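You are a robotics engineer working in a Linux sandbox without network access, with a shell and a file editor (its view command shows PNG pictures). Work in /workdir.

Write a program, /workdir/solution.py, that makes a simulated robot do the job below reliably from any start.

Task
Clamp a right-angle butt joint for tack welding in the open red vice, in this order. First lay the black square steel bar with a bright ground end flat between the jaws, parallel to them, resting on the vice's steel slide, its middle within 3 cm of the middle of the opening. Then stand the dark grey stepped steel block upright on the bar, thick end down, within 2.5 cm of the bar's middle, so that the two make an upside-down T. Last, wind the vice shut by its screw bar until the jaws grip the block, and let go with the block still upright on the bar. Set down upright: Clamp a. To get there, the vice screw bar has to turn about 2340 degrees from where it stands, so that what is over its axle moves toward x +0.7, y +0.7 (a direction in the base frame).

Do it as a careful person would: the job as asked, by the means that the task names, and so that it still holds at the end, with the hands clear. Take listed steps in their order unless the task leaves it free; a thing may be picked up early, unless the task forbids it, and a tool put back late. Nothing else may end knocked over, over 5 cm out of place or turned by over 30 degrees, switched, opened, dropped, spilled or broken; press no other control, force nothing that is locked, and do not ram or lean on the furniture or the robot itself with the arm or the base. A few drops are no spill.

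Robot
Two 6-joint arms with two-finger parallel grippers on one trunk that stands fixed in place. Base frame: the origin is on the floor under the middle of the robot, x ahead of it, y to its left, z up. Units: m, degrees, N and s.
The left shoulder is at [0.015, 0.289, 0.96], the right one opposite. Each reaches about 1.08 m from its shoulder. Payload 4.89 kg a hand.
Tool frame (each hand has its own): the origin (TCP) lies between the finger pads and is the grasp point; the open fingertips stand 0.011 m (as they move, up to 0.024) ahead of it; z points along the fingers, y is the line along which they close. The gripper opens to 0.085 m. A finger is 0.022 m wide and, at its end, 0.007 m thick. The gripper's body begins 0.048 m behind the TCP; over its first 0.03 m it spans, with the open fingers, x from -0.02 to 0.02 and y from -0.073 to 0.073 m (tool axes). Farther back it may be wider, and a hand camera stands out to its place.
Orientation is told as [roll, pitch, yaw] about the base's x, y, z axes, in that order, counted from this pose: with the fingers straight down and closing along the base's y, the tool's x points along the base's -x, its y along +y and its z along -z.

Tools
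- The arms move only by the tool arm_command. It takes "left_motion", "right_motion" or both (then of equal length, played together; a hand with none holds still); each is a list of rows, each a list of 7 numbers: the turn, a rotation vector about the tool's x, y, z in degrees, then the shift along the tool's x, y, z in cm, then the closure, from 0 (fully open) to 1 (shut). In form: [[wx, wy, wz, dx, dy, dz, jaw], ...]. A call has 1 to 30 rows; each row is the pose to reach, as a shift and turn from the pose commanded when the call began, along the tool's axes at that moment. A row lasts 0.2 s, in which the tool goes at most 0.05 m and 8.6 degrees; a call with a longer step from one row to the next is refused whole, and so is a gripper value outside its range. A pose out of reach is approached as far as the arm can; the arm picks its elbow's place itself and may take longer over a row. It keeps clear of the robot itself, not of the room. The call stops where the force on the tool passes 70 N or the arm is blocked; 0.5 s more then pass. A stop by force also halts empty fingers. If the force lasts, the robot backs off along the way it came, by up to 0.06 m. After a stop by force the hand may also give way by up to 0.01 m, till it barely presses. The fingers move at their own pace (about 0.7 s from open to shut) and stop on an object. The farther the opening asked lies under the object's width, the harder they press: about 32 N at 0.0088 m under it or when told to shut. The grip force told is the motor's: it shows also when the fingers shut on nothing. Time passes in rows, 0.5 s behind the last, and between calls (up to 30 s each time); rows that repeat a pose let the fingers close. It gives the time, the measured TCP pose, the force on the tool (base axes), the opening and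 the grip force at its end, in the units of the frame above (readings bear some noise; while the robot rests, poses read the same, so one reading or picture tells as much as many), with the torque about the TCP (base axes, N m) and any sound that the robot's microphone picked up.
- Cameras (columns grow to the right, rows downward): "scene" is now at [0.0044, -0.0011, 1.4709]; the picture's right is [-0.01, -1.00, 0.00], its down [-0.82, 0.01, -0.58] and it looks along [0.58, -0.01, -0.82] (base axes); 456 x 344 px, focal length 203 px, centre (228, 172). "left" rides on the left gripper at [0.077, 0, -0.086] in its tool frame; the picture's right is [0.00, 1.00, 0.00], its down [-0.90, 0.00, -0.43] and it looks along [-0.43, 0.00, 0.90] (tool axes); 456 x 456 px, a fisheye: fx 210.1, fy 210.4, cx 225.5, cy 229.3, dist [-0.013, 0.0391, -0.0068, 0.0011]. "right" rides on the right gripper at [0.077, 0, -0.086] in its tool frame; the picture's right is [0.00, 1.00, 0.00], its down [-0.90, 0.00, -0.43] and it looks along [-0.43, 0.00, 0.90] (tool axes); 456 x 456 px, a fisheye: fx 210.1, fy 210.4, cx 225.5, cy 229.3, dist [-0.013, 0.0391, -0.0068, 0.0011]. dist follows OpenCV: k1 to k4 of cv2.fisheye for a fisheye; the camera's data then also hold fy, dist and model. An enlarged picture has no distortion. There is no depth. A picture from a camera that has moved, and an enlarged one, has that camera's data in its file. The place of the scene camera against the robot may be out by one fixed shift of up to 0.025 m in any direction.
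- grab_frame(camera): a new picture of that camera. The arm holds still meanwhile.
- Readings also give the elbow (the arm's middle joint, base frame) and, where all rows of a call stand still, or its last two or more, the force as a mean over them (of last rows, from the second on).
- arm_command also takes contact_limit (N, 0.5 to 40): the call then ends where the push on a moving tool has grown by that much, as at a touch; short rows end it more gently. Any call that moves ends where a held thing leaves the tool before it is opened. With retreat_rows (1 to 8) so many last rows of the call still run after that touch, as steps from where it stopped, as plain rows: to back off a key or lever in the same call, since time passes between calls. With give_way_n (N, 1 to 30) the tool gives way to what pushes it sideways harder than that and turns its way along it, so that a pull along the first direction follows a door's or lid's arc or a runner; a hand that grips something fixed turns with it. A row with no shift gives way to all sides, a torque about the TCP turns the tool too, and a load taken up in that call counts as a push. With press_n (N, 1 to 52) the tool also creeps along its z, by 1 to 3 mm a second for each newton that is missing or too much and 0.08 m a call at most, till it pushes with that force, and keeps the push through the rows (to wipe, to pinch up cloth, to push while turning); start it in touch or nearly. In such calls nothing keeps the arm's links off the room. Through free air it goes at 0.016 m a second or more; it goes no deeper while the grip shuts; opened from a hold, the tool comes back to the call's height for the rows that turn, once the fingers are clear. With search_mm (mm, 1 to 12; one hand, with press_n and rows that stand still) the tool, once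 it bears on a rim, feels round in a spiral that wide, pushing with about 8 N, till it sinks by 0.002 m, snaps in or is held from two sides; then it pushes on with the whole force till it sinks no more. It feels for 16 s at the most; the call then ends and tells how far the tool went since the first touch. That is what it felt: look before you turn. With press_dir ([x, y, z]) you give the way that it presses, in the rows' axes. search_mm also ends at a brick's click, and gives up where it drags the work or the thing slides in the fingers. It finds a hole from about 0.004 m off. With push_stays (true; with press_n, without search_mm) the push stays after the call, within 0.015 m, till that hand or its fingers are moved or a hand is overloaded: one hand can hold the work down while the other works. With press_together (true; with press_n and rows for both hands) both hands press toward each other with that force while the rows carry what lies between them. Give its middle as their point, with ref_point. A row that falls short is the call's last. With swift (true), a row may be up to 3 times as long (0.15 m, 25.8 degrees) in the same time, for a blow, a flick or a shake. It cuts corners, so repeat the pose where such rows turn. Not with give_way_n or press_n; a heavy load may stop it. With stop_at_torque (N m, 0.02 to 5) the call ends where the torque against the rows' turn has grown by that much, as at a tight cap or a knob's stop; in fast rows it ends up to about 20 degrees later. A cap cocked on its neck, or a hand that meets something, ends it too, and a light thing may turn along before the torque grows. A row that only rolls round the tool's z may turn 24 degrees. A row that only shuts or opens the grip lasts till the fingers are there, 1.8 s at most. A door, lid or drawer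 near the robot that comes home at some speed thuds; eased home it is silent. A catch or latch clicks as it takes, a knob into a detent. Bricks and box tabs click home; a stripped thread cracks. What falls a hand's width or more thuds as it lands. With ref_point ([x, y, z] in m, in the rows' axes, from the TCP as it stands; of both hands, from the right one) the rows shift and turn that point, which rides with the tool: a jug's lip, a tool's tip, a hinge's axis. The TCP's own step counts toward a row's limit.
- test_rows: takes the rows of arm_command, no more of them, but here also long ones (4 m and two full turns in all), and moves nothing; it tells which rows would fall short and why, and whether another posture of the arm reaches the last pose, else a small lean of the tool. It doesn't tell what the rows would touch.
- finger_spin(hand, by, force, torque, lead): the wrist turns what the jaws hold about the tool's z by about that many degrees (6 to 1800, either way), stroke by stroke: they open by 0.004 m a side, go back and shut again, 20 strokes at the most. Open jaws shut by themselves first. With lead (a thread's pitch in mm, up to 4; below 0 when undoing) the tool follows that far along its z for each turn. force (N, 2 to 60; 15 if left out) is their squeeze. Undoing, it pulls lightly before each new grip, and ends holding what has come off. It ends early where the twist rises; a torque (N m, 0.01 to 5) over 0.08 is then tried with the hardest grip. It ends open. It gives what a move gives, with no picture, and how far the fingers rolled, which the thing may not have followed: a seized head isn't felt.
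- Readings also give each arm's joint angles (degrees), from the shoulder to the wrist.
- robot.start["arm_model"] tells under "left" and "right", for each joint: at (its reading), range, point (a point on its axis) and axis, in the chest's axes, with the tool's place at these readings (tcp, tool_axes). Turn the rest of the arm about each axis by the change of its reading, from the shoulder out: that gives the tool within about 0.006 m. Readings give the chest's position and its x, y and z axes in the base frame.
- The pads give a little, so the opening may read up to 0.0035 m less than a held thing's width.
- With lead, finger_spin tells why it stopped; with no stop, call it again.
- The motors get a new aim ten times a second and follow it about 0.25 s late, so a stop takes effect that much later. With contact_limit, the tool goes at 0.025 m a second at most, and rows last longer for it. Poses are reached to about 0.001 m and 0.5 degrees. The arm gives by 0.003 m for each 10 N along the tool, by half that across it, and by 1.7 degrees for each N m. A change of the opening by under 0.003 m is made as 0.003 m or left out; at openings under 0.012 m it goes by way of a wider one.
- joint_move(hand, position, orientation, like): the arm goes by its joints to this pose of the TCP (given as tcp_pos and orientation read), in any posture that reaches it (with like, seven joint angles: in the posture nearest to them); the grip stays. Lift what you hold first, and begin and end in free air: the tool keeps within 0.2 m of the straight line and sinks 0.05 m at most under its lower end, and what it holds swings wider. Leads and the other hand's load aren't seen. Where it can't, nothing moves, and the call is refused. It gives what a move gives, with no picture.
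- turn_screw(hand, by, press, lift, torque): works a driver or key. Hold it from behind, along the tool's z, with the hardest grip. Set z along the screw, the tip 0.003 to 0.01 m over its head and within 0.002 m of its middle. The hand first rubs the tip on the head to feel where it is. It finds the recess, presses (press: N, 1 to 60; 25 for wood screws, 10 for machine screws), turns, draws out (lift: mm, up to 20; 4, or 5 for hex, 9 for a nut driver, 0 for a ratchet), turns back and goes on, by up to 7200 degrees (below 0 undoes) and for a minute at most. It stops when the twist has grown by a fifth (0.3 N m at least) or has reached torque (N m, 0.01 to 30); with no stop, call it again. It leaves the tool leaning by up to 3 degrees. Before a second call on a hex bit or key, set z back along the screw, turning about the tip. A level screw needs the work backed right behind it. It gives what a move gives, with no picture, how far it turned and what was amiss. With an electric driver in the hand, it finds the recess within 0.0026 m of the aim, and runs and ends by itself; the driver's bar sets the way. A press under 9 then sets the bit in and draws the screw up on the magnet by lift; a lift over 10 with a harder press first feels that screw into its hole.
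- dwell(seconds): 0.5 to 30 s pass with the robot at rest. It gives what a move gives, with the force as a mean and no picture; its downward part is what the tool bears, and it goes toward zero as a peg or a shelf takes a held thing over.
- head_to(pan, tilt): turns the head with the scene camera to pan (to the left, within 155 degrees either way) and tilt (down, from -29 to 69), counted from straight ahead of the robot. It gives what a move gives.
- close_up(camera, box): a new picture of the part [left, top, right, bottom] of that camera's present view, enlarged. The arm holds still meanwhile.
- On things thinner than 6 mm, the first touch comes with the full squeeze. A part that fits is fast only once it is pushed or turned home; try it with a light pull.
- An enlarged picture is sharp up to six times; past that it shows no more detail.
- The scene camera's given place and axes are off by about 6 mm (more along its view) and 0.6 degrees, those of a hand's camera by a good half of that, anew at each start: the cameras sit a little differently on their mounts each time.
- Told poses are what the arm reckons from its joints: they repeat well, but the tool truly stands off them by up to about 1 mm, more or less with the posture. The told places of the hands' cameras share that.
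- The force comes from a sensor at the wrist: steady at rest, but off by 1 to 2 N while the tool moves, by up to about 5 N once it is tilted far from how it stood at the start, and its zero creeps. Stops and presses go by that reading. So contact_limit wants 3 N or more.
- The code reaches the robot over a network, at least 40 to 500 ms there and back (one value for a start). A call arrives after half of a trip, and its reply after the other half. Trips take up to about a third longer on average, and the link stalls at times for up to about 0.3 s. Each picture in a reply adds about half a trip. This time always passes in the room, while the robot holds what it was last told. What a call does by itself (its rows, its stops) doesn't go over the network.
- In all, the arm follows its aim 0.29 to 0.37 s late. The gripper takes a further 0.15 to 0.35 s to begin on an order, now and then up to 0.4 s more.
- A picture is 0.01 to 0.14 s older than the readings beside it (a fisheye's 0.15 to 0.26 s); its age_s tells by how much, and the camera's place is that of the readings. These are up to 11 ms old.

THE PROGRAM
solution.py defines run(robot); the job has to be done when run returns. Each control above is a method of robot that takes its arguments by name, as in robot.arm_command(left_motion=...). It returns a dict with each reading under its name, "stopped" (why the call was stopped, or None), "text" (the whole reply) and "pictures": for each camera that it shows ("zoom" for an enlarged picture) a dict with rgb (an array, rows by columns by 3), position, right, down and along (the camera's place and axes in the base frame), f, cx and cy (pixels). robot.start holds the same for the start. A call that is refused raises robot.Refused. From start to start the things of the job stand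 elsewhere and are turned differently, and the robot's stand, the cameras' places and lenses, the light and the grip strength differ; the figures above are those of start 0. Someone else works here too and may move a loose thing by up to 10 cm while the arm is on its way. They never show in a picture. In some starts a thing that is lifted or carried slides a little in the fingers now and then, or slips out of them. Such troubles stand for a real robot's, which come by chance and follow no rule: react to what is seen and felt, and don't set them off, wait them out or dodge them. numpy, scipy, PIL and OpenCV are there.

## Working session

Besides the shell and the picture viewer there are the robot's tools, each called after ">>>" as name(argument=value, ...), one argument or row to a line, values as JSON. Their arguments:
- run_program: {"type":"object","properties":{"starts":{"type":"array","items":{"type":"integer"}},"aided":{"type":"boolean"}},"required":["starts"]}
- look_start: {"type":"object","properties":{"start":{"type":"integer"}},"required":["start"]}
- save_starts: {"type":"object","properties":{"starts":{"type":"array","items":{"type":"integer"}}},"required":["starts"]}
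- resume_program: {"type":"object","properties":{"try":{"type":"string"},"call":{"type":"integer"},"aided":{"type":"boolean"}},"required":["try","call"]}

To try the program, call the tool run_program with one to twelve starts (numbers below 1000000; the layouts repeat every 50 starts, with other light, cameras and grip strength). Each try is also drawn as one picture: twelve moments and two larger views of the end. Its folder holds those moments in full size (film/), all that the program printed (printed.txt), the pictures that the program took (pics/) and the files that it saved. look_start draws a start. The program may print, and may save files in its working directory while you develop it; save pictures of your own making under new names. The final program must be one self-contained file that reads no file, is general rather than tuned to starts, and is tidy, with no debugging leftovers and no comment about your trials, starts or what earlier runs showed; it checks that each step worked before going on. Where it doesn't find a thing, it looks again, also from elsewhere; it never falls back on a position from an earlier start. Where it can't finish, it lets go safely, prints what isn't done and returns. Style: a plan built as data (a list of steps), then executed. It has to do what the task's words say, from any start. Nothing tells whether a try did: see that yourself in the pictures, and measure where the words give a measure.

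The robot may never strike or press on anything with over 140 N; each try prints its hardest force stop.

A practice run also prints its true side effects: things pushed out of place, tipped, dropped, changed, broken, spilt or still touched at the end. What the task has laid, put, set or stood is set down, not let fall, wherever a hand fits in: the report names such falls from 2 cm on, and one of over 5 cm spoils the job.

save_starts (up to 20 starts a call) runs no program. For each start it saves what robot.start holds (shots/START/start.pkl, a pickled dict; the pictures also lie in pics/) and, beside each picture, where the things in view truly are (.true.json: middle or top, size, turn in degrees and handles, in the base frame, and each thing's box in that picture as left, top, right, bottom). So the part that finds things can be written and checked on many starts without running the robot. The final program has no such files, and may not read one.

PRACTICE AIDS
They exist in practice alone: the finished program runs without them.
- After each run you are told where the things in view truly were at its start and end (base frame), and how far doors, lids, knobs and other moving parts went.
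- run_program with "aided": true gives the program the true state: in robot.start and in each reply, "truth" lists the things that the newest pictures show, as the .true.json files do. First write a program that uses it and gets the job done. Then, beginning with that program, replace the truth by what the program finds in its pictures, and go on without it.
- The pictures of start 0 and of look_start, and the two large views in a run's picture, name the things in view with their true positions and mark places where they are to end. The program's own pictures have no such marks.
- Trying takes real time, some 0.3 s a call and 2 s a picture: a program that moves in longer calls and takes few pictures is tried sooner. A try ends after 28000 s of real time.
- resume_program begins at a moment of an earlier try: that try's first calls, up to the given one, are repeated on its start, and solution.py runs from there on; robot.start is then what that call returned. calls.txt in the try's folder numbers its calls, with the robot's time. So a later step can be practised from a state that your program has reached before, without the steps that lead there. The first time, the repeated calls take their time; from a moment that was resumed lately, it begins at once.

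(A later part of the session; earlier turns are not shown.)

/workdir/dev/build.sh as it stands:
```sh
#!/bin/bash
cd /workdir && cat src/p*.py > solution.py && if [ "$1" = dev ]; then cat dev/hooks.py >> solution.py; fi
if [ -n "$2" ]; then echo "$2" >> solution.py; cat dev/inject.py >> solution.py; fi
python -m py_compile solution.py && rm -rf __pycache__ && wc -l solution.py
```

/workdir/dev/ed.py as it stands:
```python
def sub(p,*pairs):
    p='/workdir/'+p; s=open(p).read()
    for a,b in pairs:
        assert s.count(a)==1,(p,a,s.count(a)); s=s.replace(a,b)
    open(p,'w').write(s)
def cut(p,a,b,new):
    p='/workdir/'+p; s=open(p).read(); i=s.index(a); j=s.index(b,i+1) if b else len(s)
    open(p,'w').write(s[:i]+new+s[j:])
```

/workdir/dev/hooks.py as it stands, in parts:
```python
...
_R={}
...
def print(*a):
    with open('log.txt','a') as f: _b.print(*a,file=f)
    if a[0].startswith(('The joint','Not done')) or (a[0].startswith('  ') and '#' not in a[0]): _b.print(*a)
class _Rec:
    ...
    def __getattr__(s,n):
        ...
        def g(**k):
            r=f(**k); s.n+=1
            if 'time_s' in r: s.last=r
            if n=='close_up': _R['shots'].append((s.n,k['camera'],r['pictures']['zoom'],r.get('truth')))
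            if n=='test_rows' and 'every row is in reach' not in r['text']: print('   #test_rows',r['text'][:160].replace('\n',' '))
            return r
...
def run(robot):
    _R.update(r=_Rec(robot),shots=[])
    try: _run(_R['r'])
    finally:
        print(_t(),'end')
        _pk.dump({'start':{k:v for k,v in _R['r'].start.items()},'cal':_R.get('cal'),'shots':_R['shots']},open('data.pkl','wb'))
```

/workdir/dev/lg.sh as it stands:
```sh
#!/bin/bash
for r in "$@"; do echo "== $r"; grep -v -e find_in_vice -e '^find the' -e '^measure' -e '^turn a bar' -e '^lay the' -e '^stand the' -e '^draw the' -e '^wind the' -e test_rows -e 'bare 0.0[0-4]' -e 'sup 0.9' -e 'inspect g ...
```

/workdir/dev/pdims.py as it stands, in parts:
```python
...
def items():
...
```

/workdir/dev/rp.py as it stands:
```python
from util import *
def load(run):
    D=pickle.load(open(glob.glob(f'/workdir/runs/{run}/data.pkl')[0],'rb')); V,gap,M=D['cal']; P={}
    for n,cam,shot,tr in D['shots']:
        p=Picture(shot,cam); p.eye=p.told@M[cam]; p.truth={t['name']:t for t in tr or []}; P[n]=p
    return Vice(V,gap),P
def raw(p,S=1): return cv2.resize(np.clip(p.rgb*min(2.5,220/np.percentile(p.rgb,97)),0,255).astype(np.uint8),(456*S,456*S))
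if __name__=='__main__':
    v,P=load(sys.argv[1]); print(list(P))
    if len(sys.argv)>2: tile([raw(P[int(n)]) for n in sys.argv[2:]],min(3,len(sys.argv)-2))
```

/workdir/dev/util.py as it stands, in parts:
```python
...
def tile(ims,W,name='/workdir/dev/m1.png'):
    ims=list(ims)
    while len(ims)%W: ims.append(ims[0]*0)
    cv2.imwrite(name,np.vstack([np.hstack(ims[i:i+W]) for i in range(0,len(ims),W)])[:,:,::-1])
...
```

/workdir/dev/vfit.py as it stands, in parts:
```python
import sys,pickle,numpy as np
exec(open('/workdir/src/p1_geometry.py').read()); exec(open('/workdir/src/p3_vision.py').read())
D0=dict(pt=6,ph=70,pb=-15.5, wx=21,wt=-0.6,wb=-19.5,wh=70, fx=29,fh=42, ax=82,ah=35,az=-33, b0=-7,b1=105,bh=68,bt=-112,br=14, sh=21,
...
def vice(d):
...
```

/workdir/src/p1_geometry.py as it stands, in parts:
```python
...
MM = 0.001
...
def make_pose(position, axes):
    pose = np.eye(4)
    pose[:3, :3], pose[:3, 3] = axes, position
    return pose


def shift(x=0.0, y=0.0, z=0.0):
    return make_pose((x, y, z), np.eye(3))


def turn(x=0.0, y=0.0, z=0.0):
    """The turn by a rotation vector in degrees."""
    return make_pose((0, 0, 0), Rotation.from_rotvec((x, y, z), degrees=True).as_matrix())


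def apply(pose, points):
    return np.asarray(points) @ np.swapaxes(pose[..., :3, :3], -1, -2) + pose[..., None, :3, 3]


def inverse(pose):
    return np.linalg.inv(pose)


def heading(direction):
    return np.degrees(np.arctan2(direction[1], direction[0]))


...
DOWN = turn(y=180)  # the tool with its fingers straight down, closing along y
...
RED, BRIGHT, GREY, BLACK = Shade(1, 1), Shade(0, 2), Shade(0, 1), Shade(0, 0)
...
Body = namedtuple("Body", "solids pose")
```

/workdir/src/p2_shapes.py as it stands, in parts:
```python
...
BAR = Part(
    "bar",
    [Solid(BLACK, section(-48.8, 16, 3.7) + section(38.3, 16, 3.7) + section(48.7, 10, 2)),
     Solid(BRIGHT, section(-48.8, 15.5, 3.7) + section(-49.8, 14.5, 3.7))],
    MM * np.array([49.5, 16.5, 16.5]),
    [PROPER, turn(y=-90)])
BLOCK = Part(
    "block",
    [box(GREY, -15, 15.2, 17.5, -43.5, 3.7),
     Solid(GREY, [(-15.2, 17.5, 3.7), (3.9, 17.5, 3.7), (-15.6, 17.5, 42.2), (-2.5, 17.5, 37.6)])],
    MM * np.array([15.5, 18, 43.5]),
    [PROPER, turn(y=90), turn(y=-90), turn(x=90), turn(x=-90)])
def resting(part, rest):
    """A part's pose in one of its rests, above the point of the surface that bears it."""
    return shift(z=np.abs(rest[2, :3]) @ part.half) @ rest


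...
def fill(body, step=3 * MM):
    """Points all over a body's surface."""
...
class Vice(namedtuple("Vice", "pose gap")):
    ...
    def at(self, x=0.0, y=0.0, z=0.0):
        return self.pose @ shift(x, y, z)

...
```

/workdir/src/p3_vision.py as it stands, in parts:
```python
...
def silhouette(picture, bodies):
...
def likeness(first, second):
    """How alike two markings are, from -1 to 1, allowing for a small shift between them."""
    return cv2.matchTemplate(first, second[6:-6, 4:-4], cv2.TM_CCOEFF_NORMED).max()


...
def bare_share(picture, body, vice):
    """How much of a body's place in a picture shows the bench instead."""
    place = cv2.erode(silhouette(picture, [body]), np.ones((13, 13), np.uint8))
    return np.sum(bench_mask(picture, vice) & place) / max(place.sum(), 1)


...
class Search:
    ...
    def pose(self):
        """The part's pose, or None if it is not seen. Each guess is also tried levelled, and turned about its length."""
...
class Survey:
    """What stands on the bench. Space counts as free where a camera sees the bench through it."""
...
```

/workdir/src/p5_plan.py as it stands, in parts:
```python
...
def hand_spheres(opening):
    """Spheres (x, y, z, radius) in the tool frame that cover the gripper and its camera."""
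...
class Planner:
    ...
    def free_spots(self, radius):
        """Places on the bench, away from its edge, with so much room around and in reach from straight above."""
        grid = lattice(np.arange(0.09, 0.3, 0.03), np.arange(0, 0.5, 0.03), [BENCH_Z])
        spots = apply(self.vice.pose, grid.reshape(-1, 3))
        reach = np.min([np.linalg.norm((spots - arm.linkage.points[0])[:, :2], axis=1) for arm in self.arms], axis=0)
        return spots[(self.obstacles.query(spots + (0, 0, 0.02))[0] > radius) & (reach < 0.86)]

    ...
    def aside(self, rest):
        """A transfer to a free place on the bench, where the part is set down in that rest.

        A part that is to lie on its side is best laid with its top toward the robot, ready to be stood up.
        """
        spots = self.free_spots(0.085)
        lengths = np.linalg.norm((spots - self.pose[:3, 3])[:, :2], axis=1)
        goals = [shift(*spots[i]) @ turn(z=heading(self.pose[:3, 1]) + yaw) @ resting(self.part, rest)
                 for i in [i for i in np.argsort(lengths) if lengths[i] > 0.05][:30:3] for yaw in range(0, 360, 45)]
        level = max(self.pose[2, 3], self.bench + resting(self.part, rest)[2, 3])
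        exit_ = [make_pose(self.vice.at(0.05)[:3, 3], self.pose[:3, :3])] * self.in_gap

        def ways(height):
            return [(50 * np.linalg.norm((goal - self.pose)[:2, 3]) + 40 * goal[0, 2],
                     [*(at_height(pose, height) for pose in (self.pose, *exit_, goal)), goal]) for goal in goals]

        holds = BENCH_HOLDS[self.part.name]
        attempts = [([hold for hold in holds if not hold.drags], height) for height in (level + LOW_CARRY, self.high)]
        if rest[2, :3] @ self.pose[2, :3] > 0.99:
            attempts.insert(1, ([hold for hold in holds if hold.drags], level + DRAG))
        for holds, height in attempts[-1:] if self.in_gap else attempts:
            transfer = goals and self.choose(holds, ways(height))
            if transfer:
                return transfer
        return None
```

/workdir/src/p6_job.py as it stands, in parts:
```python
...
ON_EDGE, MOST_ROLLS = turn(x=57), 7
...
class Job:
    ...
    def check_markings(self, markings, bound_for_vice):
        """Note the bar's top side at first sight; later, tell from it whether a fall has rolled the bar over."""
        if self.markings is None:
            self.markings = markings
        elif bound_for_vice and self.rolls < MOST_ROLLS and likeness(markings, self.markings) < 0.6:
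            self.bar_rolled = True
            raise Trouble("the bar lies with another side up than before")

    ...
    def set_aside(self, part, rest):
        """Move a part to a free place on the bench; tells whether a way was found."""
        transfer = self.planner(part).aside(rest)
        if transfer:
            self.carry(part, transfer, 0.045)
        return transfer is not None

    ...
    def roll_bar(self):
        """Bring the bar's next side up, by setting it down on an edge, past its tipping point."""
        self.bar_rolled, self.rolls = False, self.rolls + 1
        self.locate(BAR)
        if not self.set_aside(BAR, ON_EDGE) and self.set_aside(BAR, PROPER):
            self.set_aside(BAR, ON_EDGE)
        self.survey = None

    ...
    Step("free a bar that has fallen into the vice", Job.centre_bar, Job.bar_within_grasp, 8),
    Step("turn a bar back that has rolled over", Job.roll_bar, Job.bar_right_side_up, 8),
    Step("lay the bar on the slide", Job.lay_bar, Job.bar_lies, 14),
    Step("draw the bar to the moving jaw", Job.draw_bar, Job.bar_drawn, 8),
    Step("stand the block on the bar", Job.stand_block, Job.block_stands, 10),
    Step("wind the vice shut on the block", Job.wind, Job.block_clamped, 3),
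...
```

```bash
cd /workdir/dev && python - <<'EOF'
from ed import *
sub('src/p3_vision.py',
('''    """How much of a body's place in a picture shows the bench instead."""
    place = cv2.erode(silhouette(picture, [body]), np.ones((13, 13), np.uint8))
''','''    """How much of a body's place in a picture shows the bench instead; bright steel is left out, as it mirrors it."""
    mirrors = silhouette(picture, [Body([solid for solid in body.solids if solid.shade == BRIGHT], body.pose)])
    place = cv2.erode(silhouette(picture, [body]) & ~mirrors, np.ones((13, 13), np.uint8))
'''))
sub('src/p5_plan.py',
('''        spots = self.free_spots(0.085)
        lengths = np.linalg.norm((spots - self.pose[:3, 3])[:, :2], axis=1)
        goals = [shift(*spots[i]) @ turn(z=heading(self.pose[:3, 1]) + yaw) @ resting(self.part, rest)
                 for i in [i for i in np.argsort(lengths) if lengths[i] > 0.05][:30:3] for yaw in range(0, 360, 45)]
''','''        spots, keeps_rest = self.free_spots(0.085), rest[2, :3] @ self.pose[2, :3] > 0.99
        lengths = np.linalg.norm((spots - self.pose[:3, 3])[:, :2], axis=1)
        nearest = [spots[i] for i in np.argsort(lengths) if lengths[i] > 0.05 or not keeps_rest]
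        goals = [shift(*spot) @ turn(z=heading(self.pose[:3, 1]) + yaw) @ resting(self.part, rest)
                 for spot in nearest[:30:3] for yaw in range(0, 360, 45)]
'''),
('''        exit_ = [make_pose(self.vice.at(0.05)[:3, 3], self.pose[:3, :3])] * self.in_gap
''','''        way_out = [self.pose] + [make_pose(self.vice.at(0.05)[:3, 3], self.pose[:3, :3])] * self.in_gap
'''),
('for pose in (self.pose, *exit_, goal))','for pose in (*way_out, goal))'),
('''        if rest[2, :3] @ self.pose[2, :3] > 0.99:
''','''        if keeps_rest:
'''))
sub('src/p6_job.py',
('''        elif bound_for_vice and self.rolls < MOST_ROLLS and likeness(markings, self.markings) < 0.6:
''','''        elif likeness(markings, self.markings) > 0.6:
            self.rolls = 0
        elif bound_for_vice and self.rolls < MOST_ROLLS:
'''),
('''        self.bar_rolled, self.rolls = False, self.rolls + 1
''','''        self.bar_rolled = False
'''),
('''            self.set_aside(BAR, ON_EDGE)
        self.survey = None
''','''            self.set_aside(BAR, ON_EDGE)
        self.survey, self.rolls = None, self.rolls + 1
'''),
('Job.bar_right_side_up, 8)','Job.bar_right_side_up, 25)'),
('Job.bar_lies, 14)','Job.bar_lies, 40)'),
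('Job.block_stands, 10)','Job.block_stands, 20)'))
EOF
cd /workdir && dev/build.sh dev
```

```text
1431 solution.py
```

>>> run_program(
  starts=[8,34,35,50,53,60,62,72],
)

```text
start 8: the program ran to its end; ended at 493 s after 225 calls; force stops 0; side effects: none; picture: runs/020_start8/film.png
truly, at the start (base frame, m): ground steel billet middle [0.934, -0.018, 0.736], turned -45.0 degrees; vice jaw middle [0.615, -0.077, 0.79], slid to 0.07 (shut 0.0, open 0.08); spare clamp jaw middle [0.832, -0.13, 0.763], turned -59.0 degrees; vice screw bar middle [0.562, -0.025, 0.766], turned to 4200.0 degrees (shut 0.0, open 200.0)
truly, at the end (base frame, m): ground steel billet middle [0.654, -0.117, 0.798], turned -45.0 degrees; vice jaw middle [0.644, -0.106, 0.79], slid to 0.0295 (shut 0.0, open 0.08); spare clamp jaw middle [0.653, -0.115, 0.858], turned -45.0 degrees; vice screw bar middle [0.591, -0.053, 0.766], turned to 1770.4 degrees (shut 0.0, open 200.0)
truly, parts that move: vice jaw slides from 0 (shut) to 80 (open) mm: 70 at the start, 29.5 to 70 on the way, 29.5 at the end; vice screw bar turns from 0 (shut) to 200 (open) degrees: 4200 at the start, 1770.4 to 4200 on the way, 1770.4 at the end; current dial turns from 0 (shut) to 180 (open) degrees: 0 at the start, 0 to 0 on the way, 0 at the end; welder power switch turns from 0 (shut) to 90 (open) degrees: 0 at the start, 0 to 0 on the way, 0 at the end; welding tool arm slides from 0 (shut) to 68 (open) mm: -0 at the start, -0 to -0 on the way, -0 at the end; welding arm outer link turns from 0 (shut) to -200 (open) degrees: 0 at the start, 0 to 0 on the way, 0 at the end; torch trigger slides from 0 (shut) to 6 (open) mm: -0 at the start, -0 to -0 on the way, -0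 at the end
The joint is clamped.

start 34: the program ran to its end; ended at 557 s after 272 calls; force stops 0; side effects: none; picture: runs/020_start34/film.png
truly, at the start (base frame, m): ground steel billet middle [0.986, 0.043, 0.736], turned -45.0 degrees; vice jaw middle [0.544, -0.077, 0.79], slid to 0.07 (shut 0.0, open 0.08); spare clamp jaw middle [0.894, 0.148, 0.763], turned -158.0 degrees; vice screw bar middle [0.491, -0.025, 0.766], turned to 4200.0 degrees (shut 0.0, open 200.0); current dial middle [0.846, -0.407, 0.83], turned to 0.0 degrees (shut 0.0, open 180.0)
truly, at the end (base frame, m): ground steel billet middle [0.584, -0.117, 0.798], turned -46.0 degrees; vice jaw middle [0.573, -0.106, 0.79], slid to 0.0295 (shut 0.0, open 0.08); spare clamp jaw middle [0.582, -0.116, 0.858], turned 135.0 degrees; vice screw bar middle [0.52, -0.053, 0.766], turned to 1770.2 degrees (shut 0.0, open 200.0)
truly, parts that move: vice jaw slides from 0 (shut) to 80 (open) mm: 70 at the start, 29.5 to 70 on the way, 29.5 at the end; vice screw bar turns from 0 (shut) to 200 (open) degrees: 4200 at the start, 1770.2 to 4200 on the way, 1770.2 at the end; current dial turns from 0 (shut) to 180 (open) degrees: 0 at the start, 0 to 0 on the way, 0 at the end; welder power switch turns from 0 (shut) to 90 (open) degrees: 0 at the start, 0 to 0 on the way, 0 at the end; welding tool arm slides from 0 (shut) to 68 (open) mm: -0 at the start, -0 to -0 on the way, -0 at the end; welding arm outer link turns from 0 (shut) to -200 (open) degrees: 0 at the start, 0 to 0 on the way, 0 at the end; torch trigger slides from 0 (shut) to 6 (open) mm: -0 at the start, -0 to -0 on the way, -0 at the end
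  the fingers did not close squarely on the bar
The joint is clamped.

start 35: the program ran to its end; ended at 429 s after 196 calls; force stops 0; side effects: none; picture: runs/020_start35/film.png
truly, at the start (base frame, m): ground steel billet middle [0.874, 0.143, 0.736], turned -45.0 degrees; vice jaw middle [0.544, -0.077, 0.79], slid to 0.07 (shut 0.0, open 0.08); spare clamp jaw middle [0.966, 0.161, 0.763], turned 114.0 degrees; vice screw bar middle [0.491, -0.025, 0.766], turned to 4200.0 degrees (shut 0.0, open 200.0); current dial middle [0.846, -0.407, 0.83], turned to 0.0 degrees (shut 0.0, open 180.0); welder power switch middle [0.916, -0.336, 0.83], turned to 0.0 degrees (shut 0.0, open 90.0)
truly, at the end (base frame, m): ground steel billet middle [0.585, -0.118, 0.798], turned -45.0 degrees; vice jaw middle [0.573, -0.106, 0.79], slid to 0.0295 (shut 0.0, open 0.08); spare clamp jaw middle [0.582, -0.115, 0.858], turned 135.0 degrees; vice screw bar middle [0.52, -0.053, 0.766], turned to 1770.2 degrees (shut 0.0, open 200.0)
truly, parts that move: vice jaw slides from 0 (shut) to 80 (open) mm: 70 at the start, 29.5 to 70 on the way, 29.5 at the end; vice screw bar turns from 0 (shut) to 200 (open) degrees: 4200 at the start, 1770.2 to 4200 on the way, 1770.2 at the end; current dial turns from 0 (shut) to 180 (open) degrees: 0 at the start, 0 to 0 on the way, 0 at the end; welder power switch turns from 0 (shut) to 90 (open) degrees: 0 at the start, 0 to 0 on the way, 0 at the end; welding tool arm slides from 0 (shut) to 68 (open) mm: -0 at the start, -0 to -0 on the way, -0 at the end; welding arm outer link turns from 0 (shut) to -200 (open) degrees: 0 at the start, 0 to 0 on the way, 0 at the end; torch trigger slides from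 0 (shut) to 6 (open) mm: -0 at the start, -0 to -0 on the way, -0 at the end
The joint is clamped.

start 50: the program ran to its end; ended at 478 s after 222 calls; force stops 0; side effects: none; picture: runs/020_start50/film.png
truly, at the start (base frame, m): ground steel billet middle [0.828, -0.255, 0.736], turned -45.0 degrees; vice jaw middle [0.544, -0.007, 0.79], slid to 0.07 (shut 0.0, open 0.08); spare clamp jaw middle [0.794, 0.11, 0.763], turned -76.0 degrees; vice screw bar middle [0.491, 0.046, 0.766], turned to 4200.0 degrees (shut 0.0, open 200.0); current dial middle [0.846, -0.337, 0.83], turned to 0.0 degrees (shut 0.0, open 180.0); hand welding shield middle [1.025, -0.46, 1.039], turned -135.0 degrees; welder power switch middle [0.916, -0.266, 0.83], turned to 0.0 degrees (shut 0.0, open 90.0)
truly, at the end (base frame, m): ground steel billet middle [0.584, -0.046, 0.798], turned -45.0 degrees; vice jaw middle [0.573, -0.035, 0.79], slid to 0.0295 (shut 0.0, open 0.08); spare clamp jaw middle [0.582, -0.044, 0.858], turned -45.0 degrees; vice screw bar middle [0.52, 0.017, 0.766], turned to 1771.5 degrees (shut 0.0, open 200.0)
truly, parts that move: vice jaw slides from 0 (shut) to 80 (open) mm: 70 at the start, 29.5 to 70 on the way, 29.5 at the end; vice screw bar turns from 0 (shut) to 200 (open) degrees: 4200 at the start, 1771.5 to 4200 on the way, 1771.5 at the end; current dial turns from 0 (shut) to 180 (open) degrees: 0 at the start, 0 to 0 on the way, 0 at the end; welder power switch turns from 0 (shut) to 90 (open) degrees: 0 at the start, 0 to 0 on the way, 0 at the end; welding tool arm slides from 0 (shut) to 68 (open) mm: -0 at the start, -0 to -0 on the way, -0 at the end; welding arm outer link turns from 0 (shut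) to -200 (open) degrees: 0 at the start, 0 to 0 on the way, 0 at the end; torch trigger slides from 0 (shut) to 6 (open) mm: -0 at the start, -0 to -0 on the way, -0 at the end
The joint is clamped.

start 53: the program ran to its end; ended at 401 s after 199 calls; force stops 0; side effects: none; picture: runs/020_start53/film.png
truly, at the start (base frame, m): ground steel billet middle [0.868, -0.121, 0.736], turned -45.0 degrees; vice jaw middle [0.544, -0.077, 0.79], slid to 0.07 (shut 0.0, open 0.08); spare clamp jaw middle [0.745, -0.04, 0.763], turned -128.0 degrees; vice screw bar middle [0.491, -0.025, 0.766], turned to 4200.0 degrees (shut 0.0, open 200.0); current dial middle [0.846, -0.407, 0.83], turned to 0.0 degrees (shut 0.0, open 180.0); welder power switch middle [0.916, -0.337, 0.83], turned to 0.0 degrees (shut 0.0, open 90.0); hand welding shield middle [1.025, -0.53, 1.039], turned -135.0 degrees
truly, at the end (base frame, m): ground steel billet middle [0.585, -0.118, 0.798], turned -45.0 degrees; vice jaw middle [0.573, -0.106, 0.79], slid to 0.0295 (shut 0.0, open 0.08); spare clamp jaw middle [0.583, -0.114, 0.858], turned -45.0 degrees; vice screw bar middle [0.52, -0.053, 0.766], turned to 1769.8 degrees (shut 0.0, open 200.0)
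truly, parts that move: vice jaw slides from 0 (shut) to 80 (open) mm: 70 at the start, 29.5 to 70 on the way, 29.5 at the end; vice screw bar turns from 0 (shut) to 200 (open) degrees: 4200 at the start, 1769.8 to 4200 on the way, 1769.8 at the end; current dial turns from 0 (shut) to 180 (open) degrees: 0 at the start, 0 to 0 on the way, 0 at the end; welder power switch turns from 0 (shut) to 90 (open) degrees: 0 at the start, 0 to 0 on the way, 0 at the end; welding tool arm slides from 0 (shut) to 68 (open) mm: -0 at the start, -0 to -0 on the way, -0 at the end; welding arm outer link turns from 0 (shut) to -200 (open) degrees: 0 at the start, 0 to 0 on the way, 0 at the end; torch trigger slides from 0 (shut) to 6 (open) mm: -0 at the start, -0 to -0 on the way, -0 at the end
The joint is clamped.

start 60: the program ran to its end; ended at 453 s after 199 calls; force stops 0; side effects: none; picture: runs/020_start60/film.png
truly, at the start (base frame, m): ground steel billet middle [0.762, -0.178, 0.736], turned -45.0 degrees; vice jaw middle [0.473, -0.077, 0.79], slid to 0.07 (shut 0.0, open 0.08); spare clamp jaw middle [0.655, -0.027, 0.763], turned -165.0 degrees; vice screw bar middle [0.421, -0.025, 0.766], turned to 4200.0 degrees (shut 0.0, open 200.0); current dial middle [0.775, -0.407, 0.83], turned to 0.0 degrees (shut 0.0, open 180.0); welder power switch middle [0.846, -0.336, 0.83], turned to 0.0 degrees (shut 0.0, open 90.0)
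truly, at the end (base frame, m): ground steel billet middle [0.515, -0.117, 0.798], turned -46.0 degrees; vice jaw middle [0.502, -0.106, 0.79], slid to 0.0295 (shut 0.0, open 0.08); spare clamp jaw middle [0.512, -0.115, 0.858], turned 135.0 degrees; vice screw bar middle [0.449, -0.053, 0.766], turned to 1770.8 degrees (shut 0.0, open 200.0)
truly, parts that move: vice jaw slides from 0 (shut) to 80 (open) mm: 70 at the start, 29.5 to 70 on the way, 29.5 at the end; vice screw bar turns from 0 (shut) to 200 (open) degrees: 4200 at the start, 1770.8 to 4200 on the way, 1770.8 at the end; current dial turns from 0 (shut) to 180 (open) degrees: 0 at the start, 0 to 0 on the way, 0 at the end; welder power switch turns from 0 (shut) to 90 (open) degrees: 0 at the start, 0 to 0 on the way, 0 at the end; welding tool arm slides from 0 (shut) to 68 (open) mm: -0 at the start, -0 to -0 on the way, -0 at the end; welding arm outer link turns from 0 (shut) to -200 (open) degrees: 0 at the start, 0 to 0 on the way, 0 at the end; torch trigger slides from 0 (shut) to 6 (open) mm: -0 at the start, -0 to -0 on the way, -0 at the end
The joint is clamped.

start 62: the program ran to its end; ended at 392 s after 199 calls; force stops 0; side effects: none; picture: runs/020_start62/film.png
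truly, at the start (base frame, m): ground steel billet middle [0.885, -0.014, 0.736], turned -45.0 degrees; vice jaw middle [0.58, -0.042, 0.79], slid to 0.07 (shut 0.0, open 0.08); spare clamp jaw middle [1.033, 0.127, 0.763], turned 9.0 degrees; vice screw bar middle [0.527, 0.011, 0.766], turned to 4200.0 degrees (shut 0.0, open 200.0); current dial middle [0.881, -0.372, 0.83], turned to 0.0 degrees (shut 0.0, open 180.0); welder power switch middle [0.952, -0.301, 0.83], turned to 0.0 degrees (shut 0.0, open 90.0)
truly, at the end (base frame, m): ground steel billet middle [0.619, -0.081, 0.798], turned -46.0 degrees; vice jaw middle [0.608, -0.071, 0.79], slid to 0.0295 (shut 0.0, open 0.08); spare clamp jaw middle [0.617, -0.081, 0.858], turned -45.0 degrees; vice screw bar middle [0.555, -0.018, 0.766], turned to 1769.8 degrees (shut 0.0, open 200.0)
truly, parts that move: vice jaw slides from 0 (shut) to 80 (open) mm: 70 at the start, 29.5 to 70 on the way, 29.5 at the end; vice screw bar turns from 0 (shut) to 200 (open) degrees: 4200 at the start, 1769.8 to 4200 on the way, 1769.8 at the end; current dial turns from 0 (shut) to 180 (open) degrees: 0 at the start, 0 to 0 on the way, 0 at the end; welder power switch turns from 0 (shut) to 90 (open) degrees: 0 at the start, 0 to 0 on the way, 0 at the end; welding tool arm slides from 0 (shut) to 68 (open) mm: -0 at the start, -0 to -0 on the way, -0 at the end; welding arm outer link turns from 0 (shut) to -200 (open) degrees: 0 at the start, 0 to 0 on the way, 0 at the end; torch trigger slides from 0 (shut) to 6 (open) mm: -0 at the start, -0 to -0 on the way, -0 at the end
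The joint is clamped.

start 72: the program ran to its end; ended at 862 s after 368 calls; force stops 0; side effects: none; picture: runs/020_start72/film.png
truly, at the start (base frame, m): ground steel billet middle [0.867, 0.052, 0.736], turned -45.0 degrees; vice jaw middle [0.544, -0.077, 0.79], slid to 0.07 (shut 0.0, open 0.08); spare clamp jaw middle [0.897, 0.007, 0.763], turned 155.0 degrees; vice screw bar middle [0.491, -0.025, 0.766], turned to 4200.0 degrees (shut 0.0, open 200.0)
truly, at the end (base frame, m): ground steel billet middle [0.585, -0.118, 0.798], turned -46.0 degrees; vice jaw middle [0.573, -0.106, 0.79], slid to 0.0295 (shut 0.0, open 0.08); spare clamp jaw middle [0.582, -0.116, 0.858], turned 135.0 degrees; vice screw bar middle [0.52, -0.053, 0.766], turned to 1772.4 degrees (shut 0.0, open 200.0)
truly, parts that move: vice jaw slides from 0 (shut) to 80 (open) mm: 70 at the start, 29.5 to 70 on the way, 29.5 at the end; vice screw bar turns from 0 (shut) to 200 (open) degrees: 4200 at the start, 1772.4 to 4200 on the way, 1772.4 at the end; current dial turns from 0 (shut) to 180 (open) degrees: 0 at the start, 0 to 0 on the way, 0 at the end; welder power switch turns from 0 (shut) to 90 (open) degrees: 0 at the start, 0 to 0 on the way, 0 at the end; welding tool arm slides from 0 (shut) to 68 (open) mm: -0 at the start, -0 to -0 on the way, -0 at the end; welding arm outer link turns from 0 (shut) to -200 (open) degrees: 0 at the start, 0 to 0 on the way, 0 at the end; torch trigger slides from 0 (shut) to 6 (open) mm: -0 at the start, -0 to -0 on the way, -0 at the end
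  the fingers met something on their way to the bar
  the fingers met something on their way to the bar
  stopped in row 14 (right hand): the held thing left the tool; the commanded pose is now the measured one
The joint is clamped.
```

```bash
cd /workdir && dev/lg.sh 020_start34 | head -22; dev/lg.sh 020_start72 | head -40
```

```text
== 020_start34
t66 c51 vice 10 (593.6,-127.1,845.1 h-45 t0) gap 71.6 sup 0.86
t93 c68 survey 4 {'block': '(18.9,405.9,-81.0 h-113 t0)', 'bar': '(159.5,397.1,-108.0 h90 t0)'}
t102 c70 plan bar right h-90 lean35 hold(0,33,6,t0) via(150,210) hi30 goal(150,210) c20
t128 c83 picked bar 0.0328 43.7
t137 c86 lower -0.1 [-0.6 -0.5 -3.6] 0.0328
t151 c93 plan bar right h90 lean0 hold(0,33,-5,t0) via(90,150) hi146 goal(-36,0) c-13
t165 c100 likeness 0.93
  the fingers did not close squarely on the bar
t232 c141 survey 4 {'block': '(19.1,405.8,-81.0 h-113 t0)', 'bar': '(197.5,133.8,-108.0 h90 t0)'}
t241 c143 plan bar right h90 lean0 hold(0,33,-5,t0) via(90,150) hi146 goal(-36,0) c-12
t255 c150 likeness 0.95
t265 c156 picked bar 0.0328 43.5
t277 c161 lower 1.5 [-1.3  0.1 -5.6] 0.0328
t304 c179 inspect gap 71.6 {'bar': '(-35.6,-1.9,-46.2 h91 t1)'}
t314 c183 lower 0.0 [0.5 0.1 1.5] 0.0
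t336 c197 inspect gap 71.6 {'bar': '(-53.3,-0.7,-46.6 h89 t0)'}
t344 c201 plan block left h67 lean0 hold(0,36,0,t0) via(90,150) hi180 goal(-51,-1) c-0
t368 c214 picked block 0.036 43.9
t384 c219 lower 0.0 [-0.2 -0.1 -4.9] 0.036
t405 c234 inspect gap 71.6 {'bar': '(-53.3,-0.9,-46.0 h89 t0)', 'block': '(-49.2,-1.4,13.7 h-179 t0)'}
t550 c269 inspect gap 31.8 {'bar': '(-12.7,-0.3,-46.4 h89 t1)', 'block': '(-15.4,-1.5,13.8 h-180 t0)'}
== 020_start72
t82 c51 vice 10 (592.8,-126.9,845.2 h-45 t0) gap 71.9 sup 0.84
t114 c68 survey 4 {'block': '(121.0,310.0,-81.0 h-160 t0)', 'bar': '(65.0,319.8,-108.0 h90 t0)'}
t124 c70 plan bar left h-90 lean0 hold(0,33,-5,t0) via(90,150) hi146 goal(-36,0) c35
  the fingers met something on their way to the bar
t216 c117 survey 4 {'block': '(121.4,310.1,-81.0 h-161 t0)', 'bar': '(64.8,320.0,-108.0 h90 t0)'}
t226 c119 plan bar left h90 lean0 hold(0,33,-5,t0) via(65,320) hi146 goal(-36,0) c65
t240 c126 likeness 0.90
  the fingers met something on their way to the bar
t316 c166 survey 4 {'block': '(121.1,309.9,-81.0 h-160 t0)', 'bar': '(65.1,319.6,-108.0 h91 t0)'}
t326 c168 plan bar right h-89 lean0 hold(-34,33,-5,t0) via(150,210) hi5 goal(150,210) c42
t364 c175 likeness 0.94
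t376 c181 picked bar 0.0331 28.7
t391 c184 lower 0.5 [ 1.  -0.4 -4. ] 0.0329
t405 c191 plan bar right h1 lean0 hold(0,33,-5,t0) via(90,150) hi146 goal(-36,0) c-7
t423 c198 likeness 0.88
t434 c204 picked bar 0.0331 29.1
t439 c205 STOP at (100.1,161.3,-49.2 h-106 t180) [2.3 0.7 0.5] 0.0
  stopped in row 14 (right hand): the held thing left the tool
t504 c240 survey 4 {'block': '(121.2,310.1,-81.0 h-161 t0)', 'bar': '(111.4,178.9,-108.0 h56 t0)'}
t513 c242 plan bar left h56 lean0 hold(0,33,-5,t0) via(90,150) hi146 goal(-36,0) c-13
t530 c249 likeness 0.87
t542 c255 picked bar 0.0329 28.6
t556 c260 lower 0.9 [ 0.  -0.1 -6.3] 0.0329
t578 c275 inspect gap 71.9 {'bar': '(-36.0,-0.4,-46.1 h91 t1)'}
t589 c279 lower -0.6 [-1.1  0.1  0.7] 0.0
t616 c293 inspect gap 71.9 {'bar': '(-53.1,-0.5,-46.1 h89 t1)'}
t626 c297 plan block left h19 lean8 hold(0,36,0,t0) via(90,150) hi180 goal(-51,-1) c4
t656 c310 picked block 0.0361 28.5
t672 c315 lower 6.6 [-0.3 -0.1 -4.7] 0.0361
t697 c330 inspect gap 71.9 {'bar': '(-52.9,-0.5,-46.1 h89 t0)', 'block': '(-51.2,-1.4,13.7 h-179 t1)'}
t853 c365 inspect gap 32.0 {'bar': '(-12.7,0.1,-46.0 h89 t1)', 'block': '(-16.1,-1.3,14.0 h-179 t0)'}
The joint is clamped.
t862 c368 end
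```

```bash
cd /workdir && ls runs/020_start72 runs/020_start72/film | head -30; sed -n '76,84p' runs/020_start72/calls.txt | cut -c1-260
```

```text
runs/020_start72:
calls.txt
data.pkl
film
film.png
log.txt
pics
printed.txt
solution.py

runs/020_start72/film:
00_0s.png
01_31s.png
02_59s.png
03_96s.png
04_148s.png
05_192s.png
06_266s.png
07_351s.png
08_492s.png
09_682s.png
10_765s.png
11_862s.png
76 139.4 s dwell
77 139.8 s close_up
78 141.5 s arm_command
79 143.5 s arm_command
80 146.6 s arm_command
81 148.0 s arm_command
82 150.2 s arm_command
83 152.0 s arm_command
84 153.9 s arm_command
```

```bash
cd /workdir && cat > solution.py <<'EOF'
def run(robot):
    s=robot.start
    print(s['left_tcp_pos'],s['left_orientation'],s['left_force'],s['left_wrist_torque'],s['left_gripper_width'],s['stopped'])
    robot.grab_frame(camera='left')
EOF
cd dev && python - <<'EOF'
from ed import *
sub('dev/hooks.py',("""            if n=='close_up':""","""            if n=='arm_command': _R['moves'].append((s.n,{k:v for k,v in r.items() if k not in ('pictures','truth')}))
            if n=='close_up':"""),("_R.update(r=_Rec(robot),shots=[])","_R.update(r=_Rec(robot),shots=[],moves=[])"),("'shots':_R['shots']}","'shots':_R['shots'],'moves':_R['moves']}"))
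EOF
```

```text
(no output)
```

>>> resume_program(
  try="020_start72",
  call=80,
)

```text
start 72: the program ran to its end; ended at 148 s after 1 calls; force stops 0; side effects: none; picture: runs/021_start72/film.png
truly, at the start (base frame, m): ground steel billet middle [0.867, 0.052, 0.736], turned -45.0 degrees; vice jaw middle [0.544, -0.077, 0.79], slid to 0.07 (shut 0.0, open 0.08); spare clamp jaw middle [0.897, 0.007, 0.763], turned 155.0 degrees; vice screw bar middle [0.491, -0.025, 0.766], turned to 4200.0 degrees (shut 0.0, open 200.0)
truly, at the end (base frame, m): ground steel billet middle [0.867, 0.052, 0.736], turned -45.0 degrees; vice jaw middle [0.544, -0.077, 0.79], slid to 0.07 (shut 0.0, open 0.08); spare clamp jaw middle [0.897, 0.007, 0.763], turned 155.0 degrees; vice screw bar middle [0.491, -0.025, 0.766], turned to 4200.0 degrees (shut 0.0, open 200.0); welding torch middle [1.159, -0.045, 0.737], turned -135.0 degrees; welder power switch middle [0.916, -0.337, 0.83], turned to 0.0 degrees (shut 0.0, open 90.0); welding arm outer link middle [1.224, -0.12, 0.966], turned to 0.0 degrees (shut 0.0, open -200.0); welding tool arm middle [1.146, -0.198, 1.009], slid to -0.0 (shut 0.0, open 0.068); torch lead middle [1.129, -0.293, 0.729]
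truly, parts that move: vice jaw slides from 0 (shut) to 80 (open) mm: 70 at the start, 70 to 70 on the way, 70 at the end; vice screw bar turns from 0 (shut) to 200 (open) degrees: 4200 at the start, 4200 to 4200 on the way, 4200 at the end; current dial turns from 0 (shut) to 180 (open) degrees: 0 at the start, 0 to 0 on the way, 0 at the end; welder power switch turns from 0 (shut) to 90 (open) degrees: 0 at the start, 0 to 0 on the way, 0 at the end; welding tool arm slides from 0 (shut) to 68 (open) mm: -0 at the start, -0 to -0 on the way, -0 at the end; welding arm outer link turns from 0 (shut) to -200 (open) degrees: 0 at the start, 0 to 0 on the way, 0 at the end; torch trigger slides from 0 (shut) to 6 (open) mm: -0 at the start, -0 to -0 on the way, -0 at the end
[0.865, 0.0507, 0.7838] [-0.3, 0.1, -135.3] [0.0, -0.2, 0.8] [0.03, -0.01, 0.0] 0.0405 stopped in row 10 (left hand): the force on the tool changed by as much as was asked; the commanded pose now lies on the row's line, as far along as the tool got
```

```bash
cd /workdir && ls runs/021_start72/pics runs/021_start72/film; cd dev && python - <<'EOF'
from rp import *
v,P=load('020_start72'); ks=[k for k in P if 50<k<=68]
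S=Survey([P[k] for k in ks[-4:]],v,{})
axes=Rotation.from_euler('xyz',[-0.3,0.1,-135.3],degrees=True).as_matrix()@DOWN[:3,:3]
T=make_pose([0.865,0.0507,0.7838],axes)
pts=apply(inverse(T),fill(Body(BLOCK.solids,S.poses['block']),1*MM))*1e3
print('block corners in tool'); print((apply(inverse(T)@S.poses['block'],BLOCK.solids[1].corners)*1e3).round(1))
H=hand_spheres(0.04)*1e3
for h in H: 
    d=np.linalg.norm(pts-h[:3],axis=1).min()-h[3]
    if d<12: print(h.round(1),d.round(1))
print((inverse(T)@S.poses['bar'])[:3,3]*1e3)
import glob
tile([cv2.imread(f)[:,:,::-1] for f in glob.glob('/workdir/runs/021_start72/pics/*left.png')[-1:]]+[raw(P[77])],2)
EOF
```

```text
runs/021_start72/film:
00_0s.png
01_13s.png
02_25s.png
03_37s.png
04_53s.png
05_64s.png
06_76s.png
07_89s.png
08_102s.png
09_124s.png
10_139s.png
11_148s.png

runs/021_start72/pics:
102_left.json
102_left.png
block corners in tool
[[-19.9  76.4  15.5]
 [ 13.1  64.6  15.6]
 [-26.3  58.4  15.6]
 [  6.7  46.6  15.7]
 [-19.7  76.6 -23. ]
 [ 13.3  64.8 -22.9]
 [-24.1  64.2 -18.3]
 [  8.9  52.5 -18.2]]
[-6.  25.  17.8  5.5] 7.8
[-6.  25.   7.8  5.5] 10.0
[ 6.  25.  17.8  5.5] 5.9
[ 6.  25.   7.8  5.5] 8.4
[ -7.   39.  -27.2  10. ] 9.8
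[  7.   39.  -27.2  10. ] 6.0
[ 1.28025037  0.35512343 46.63913706]
```

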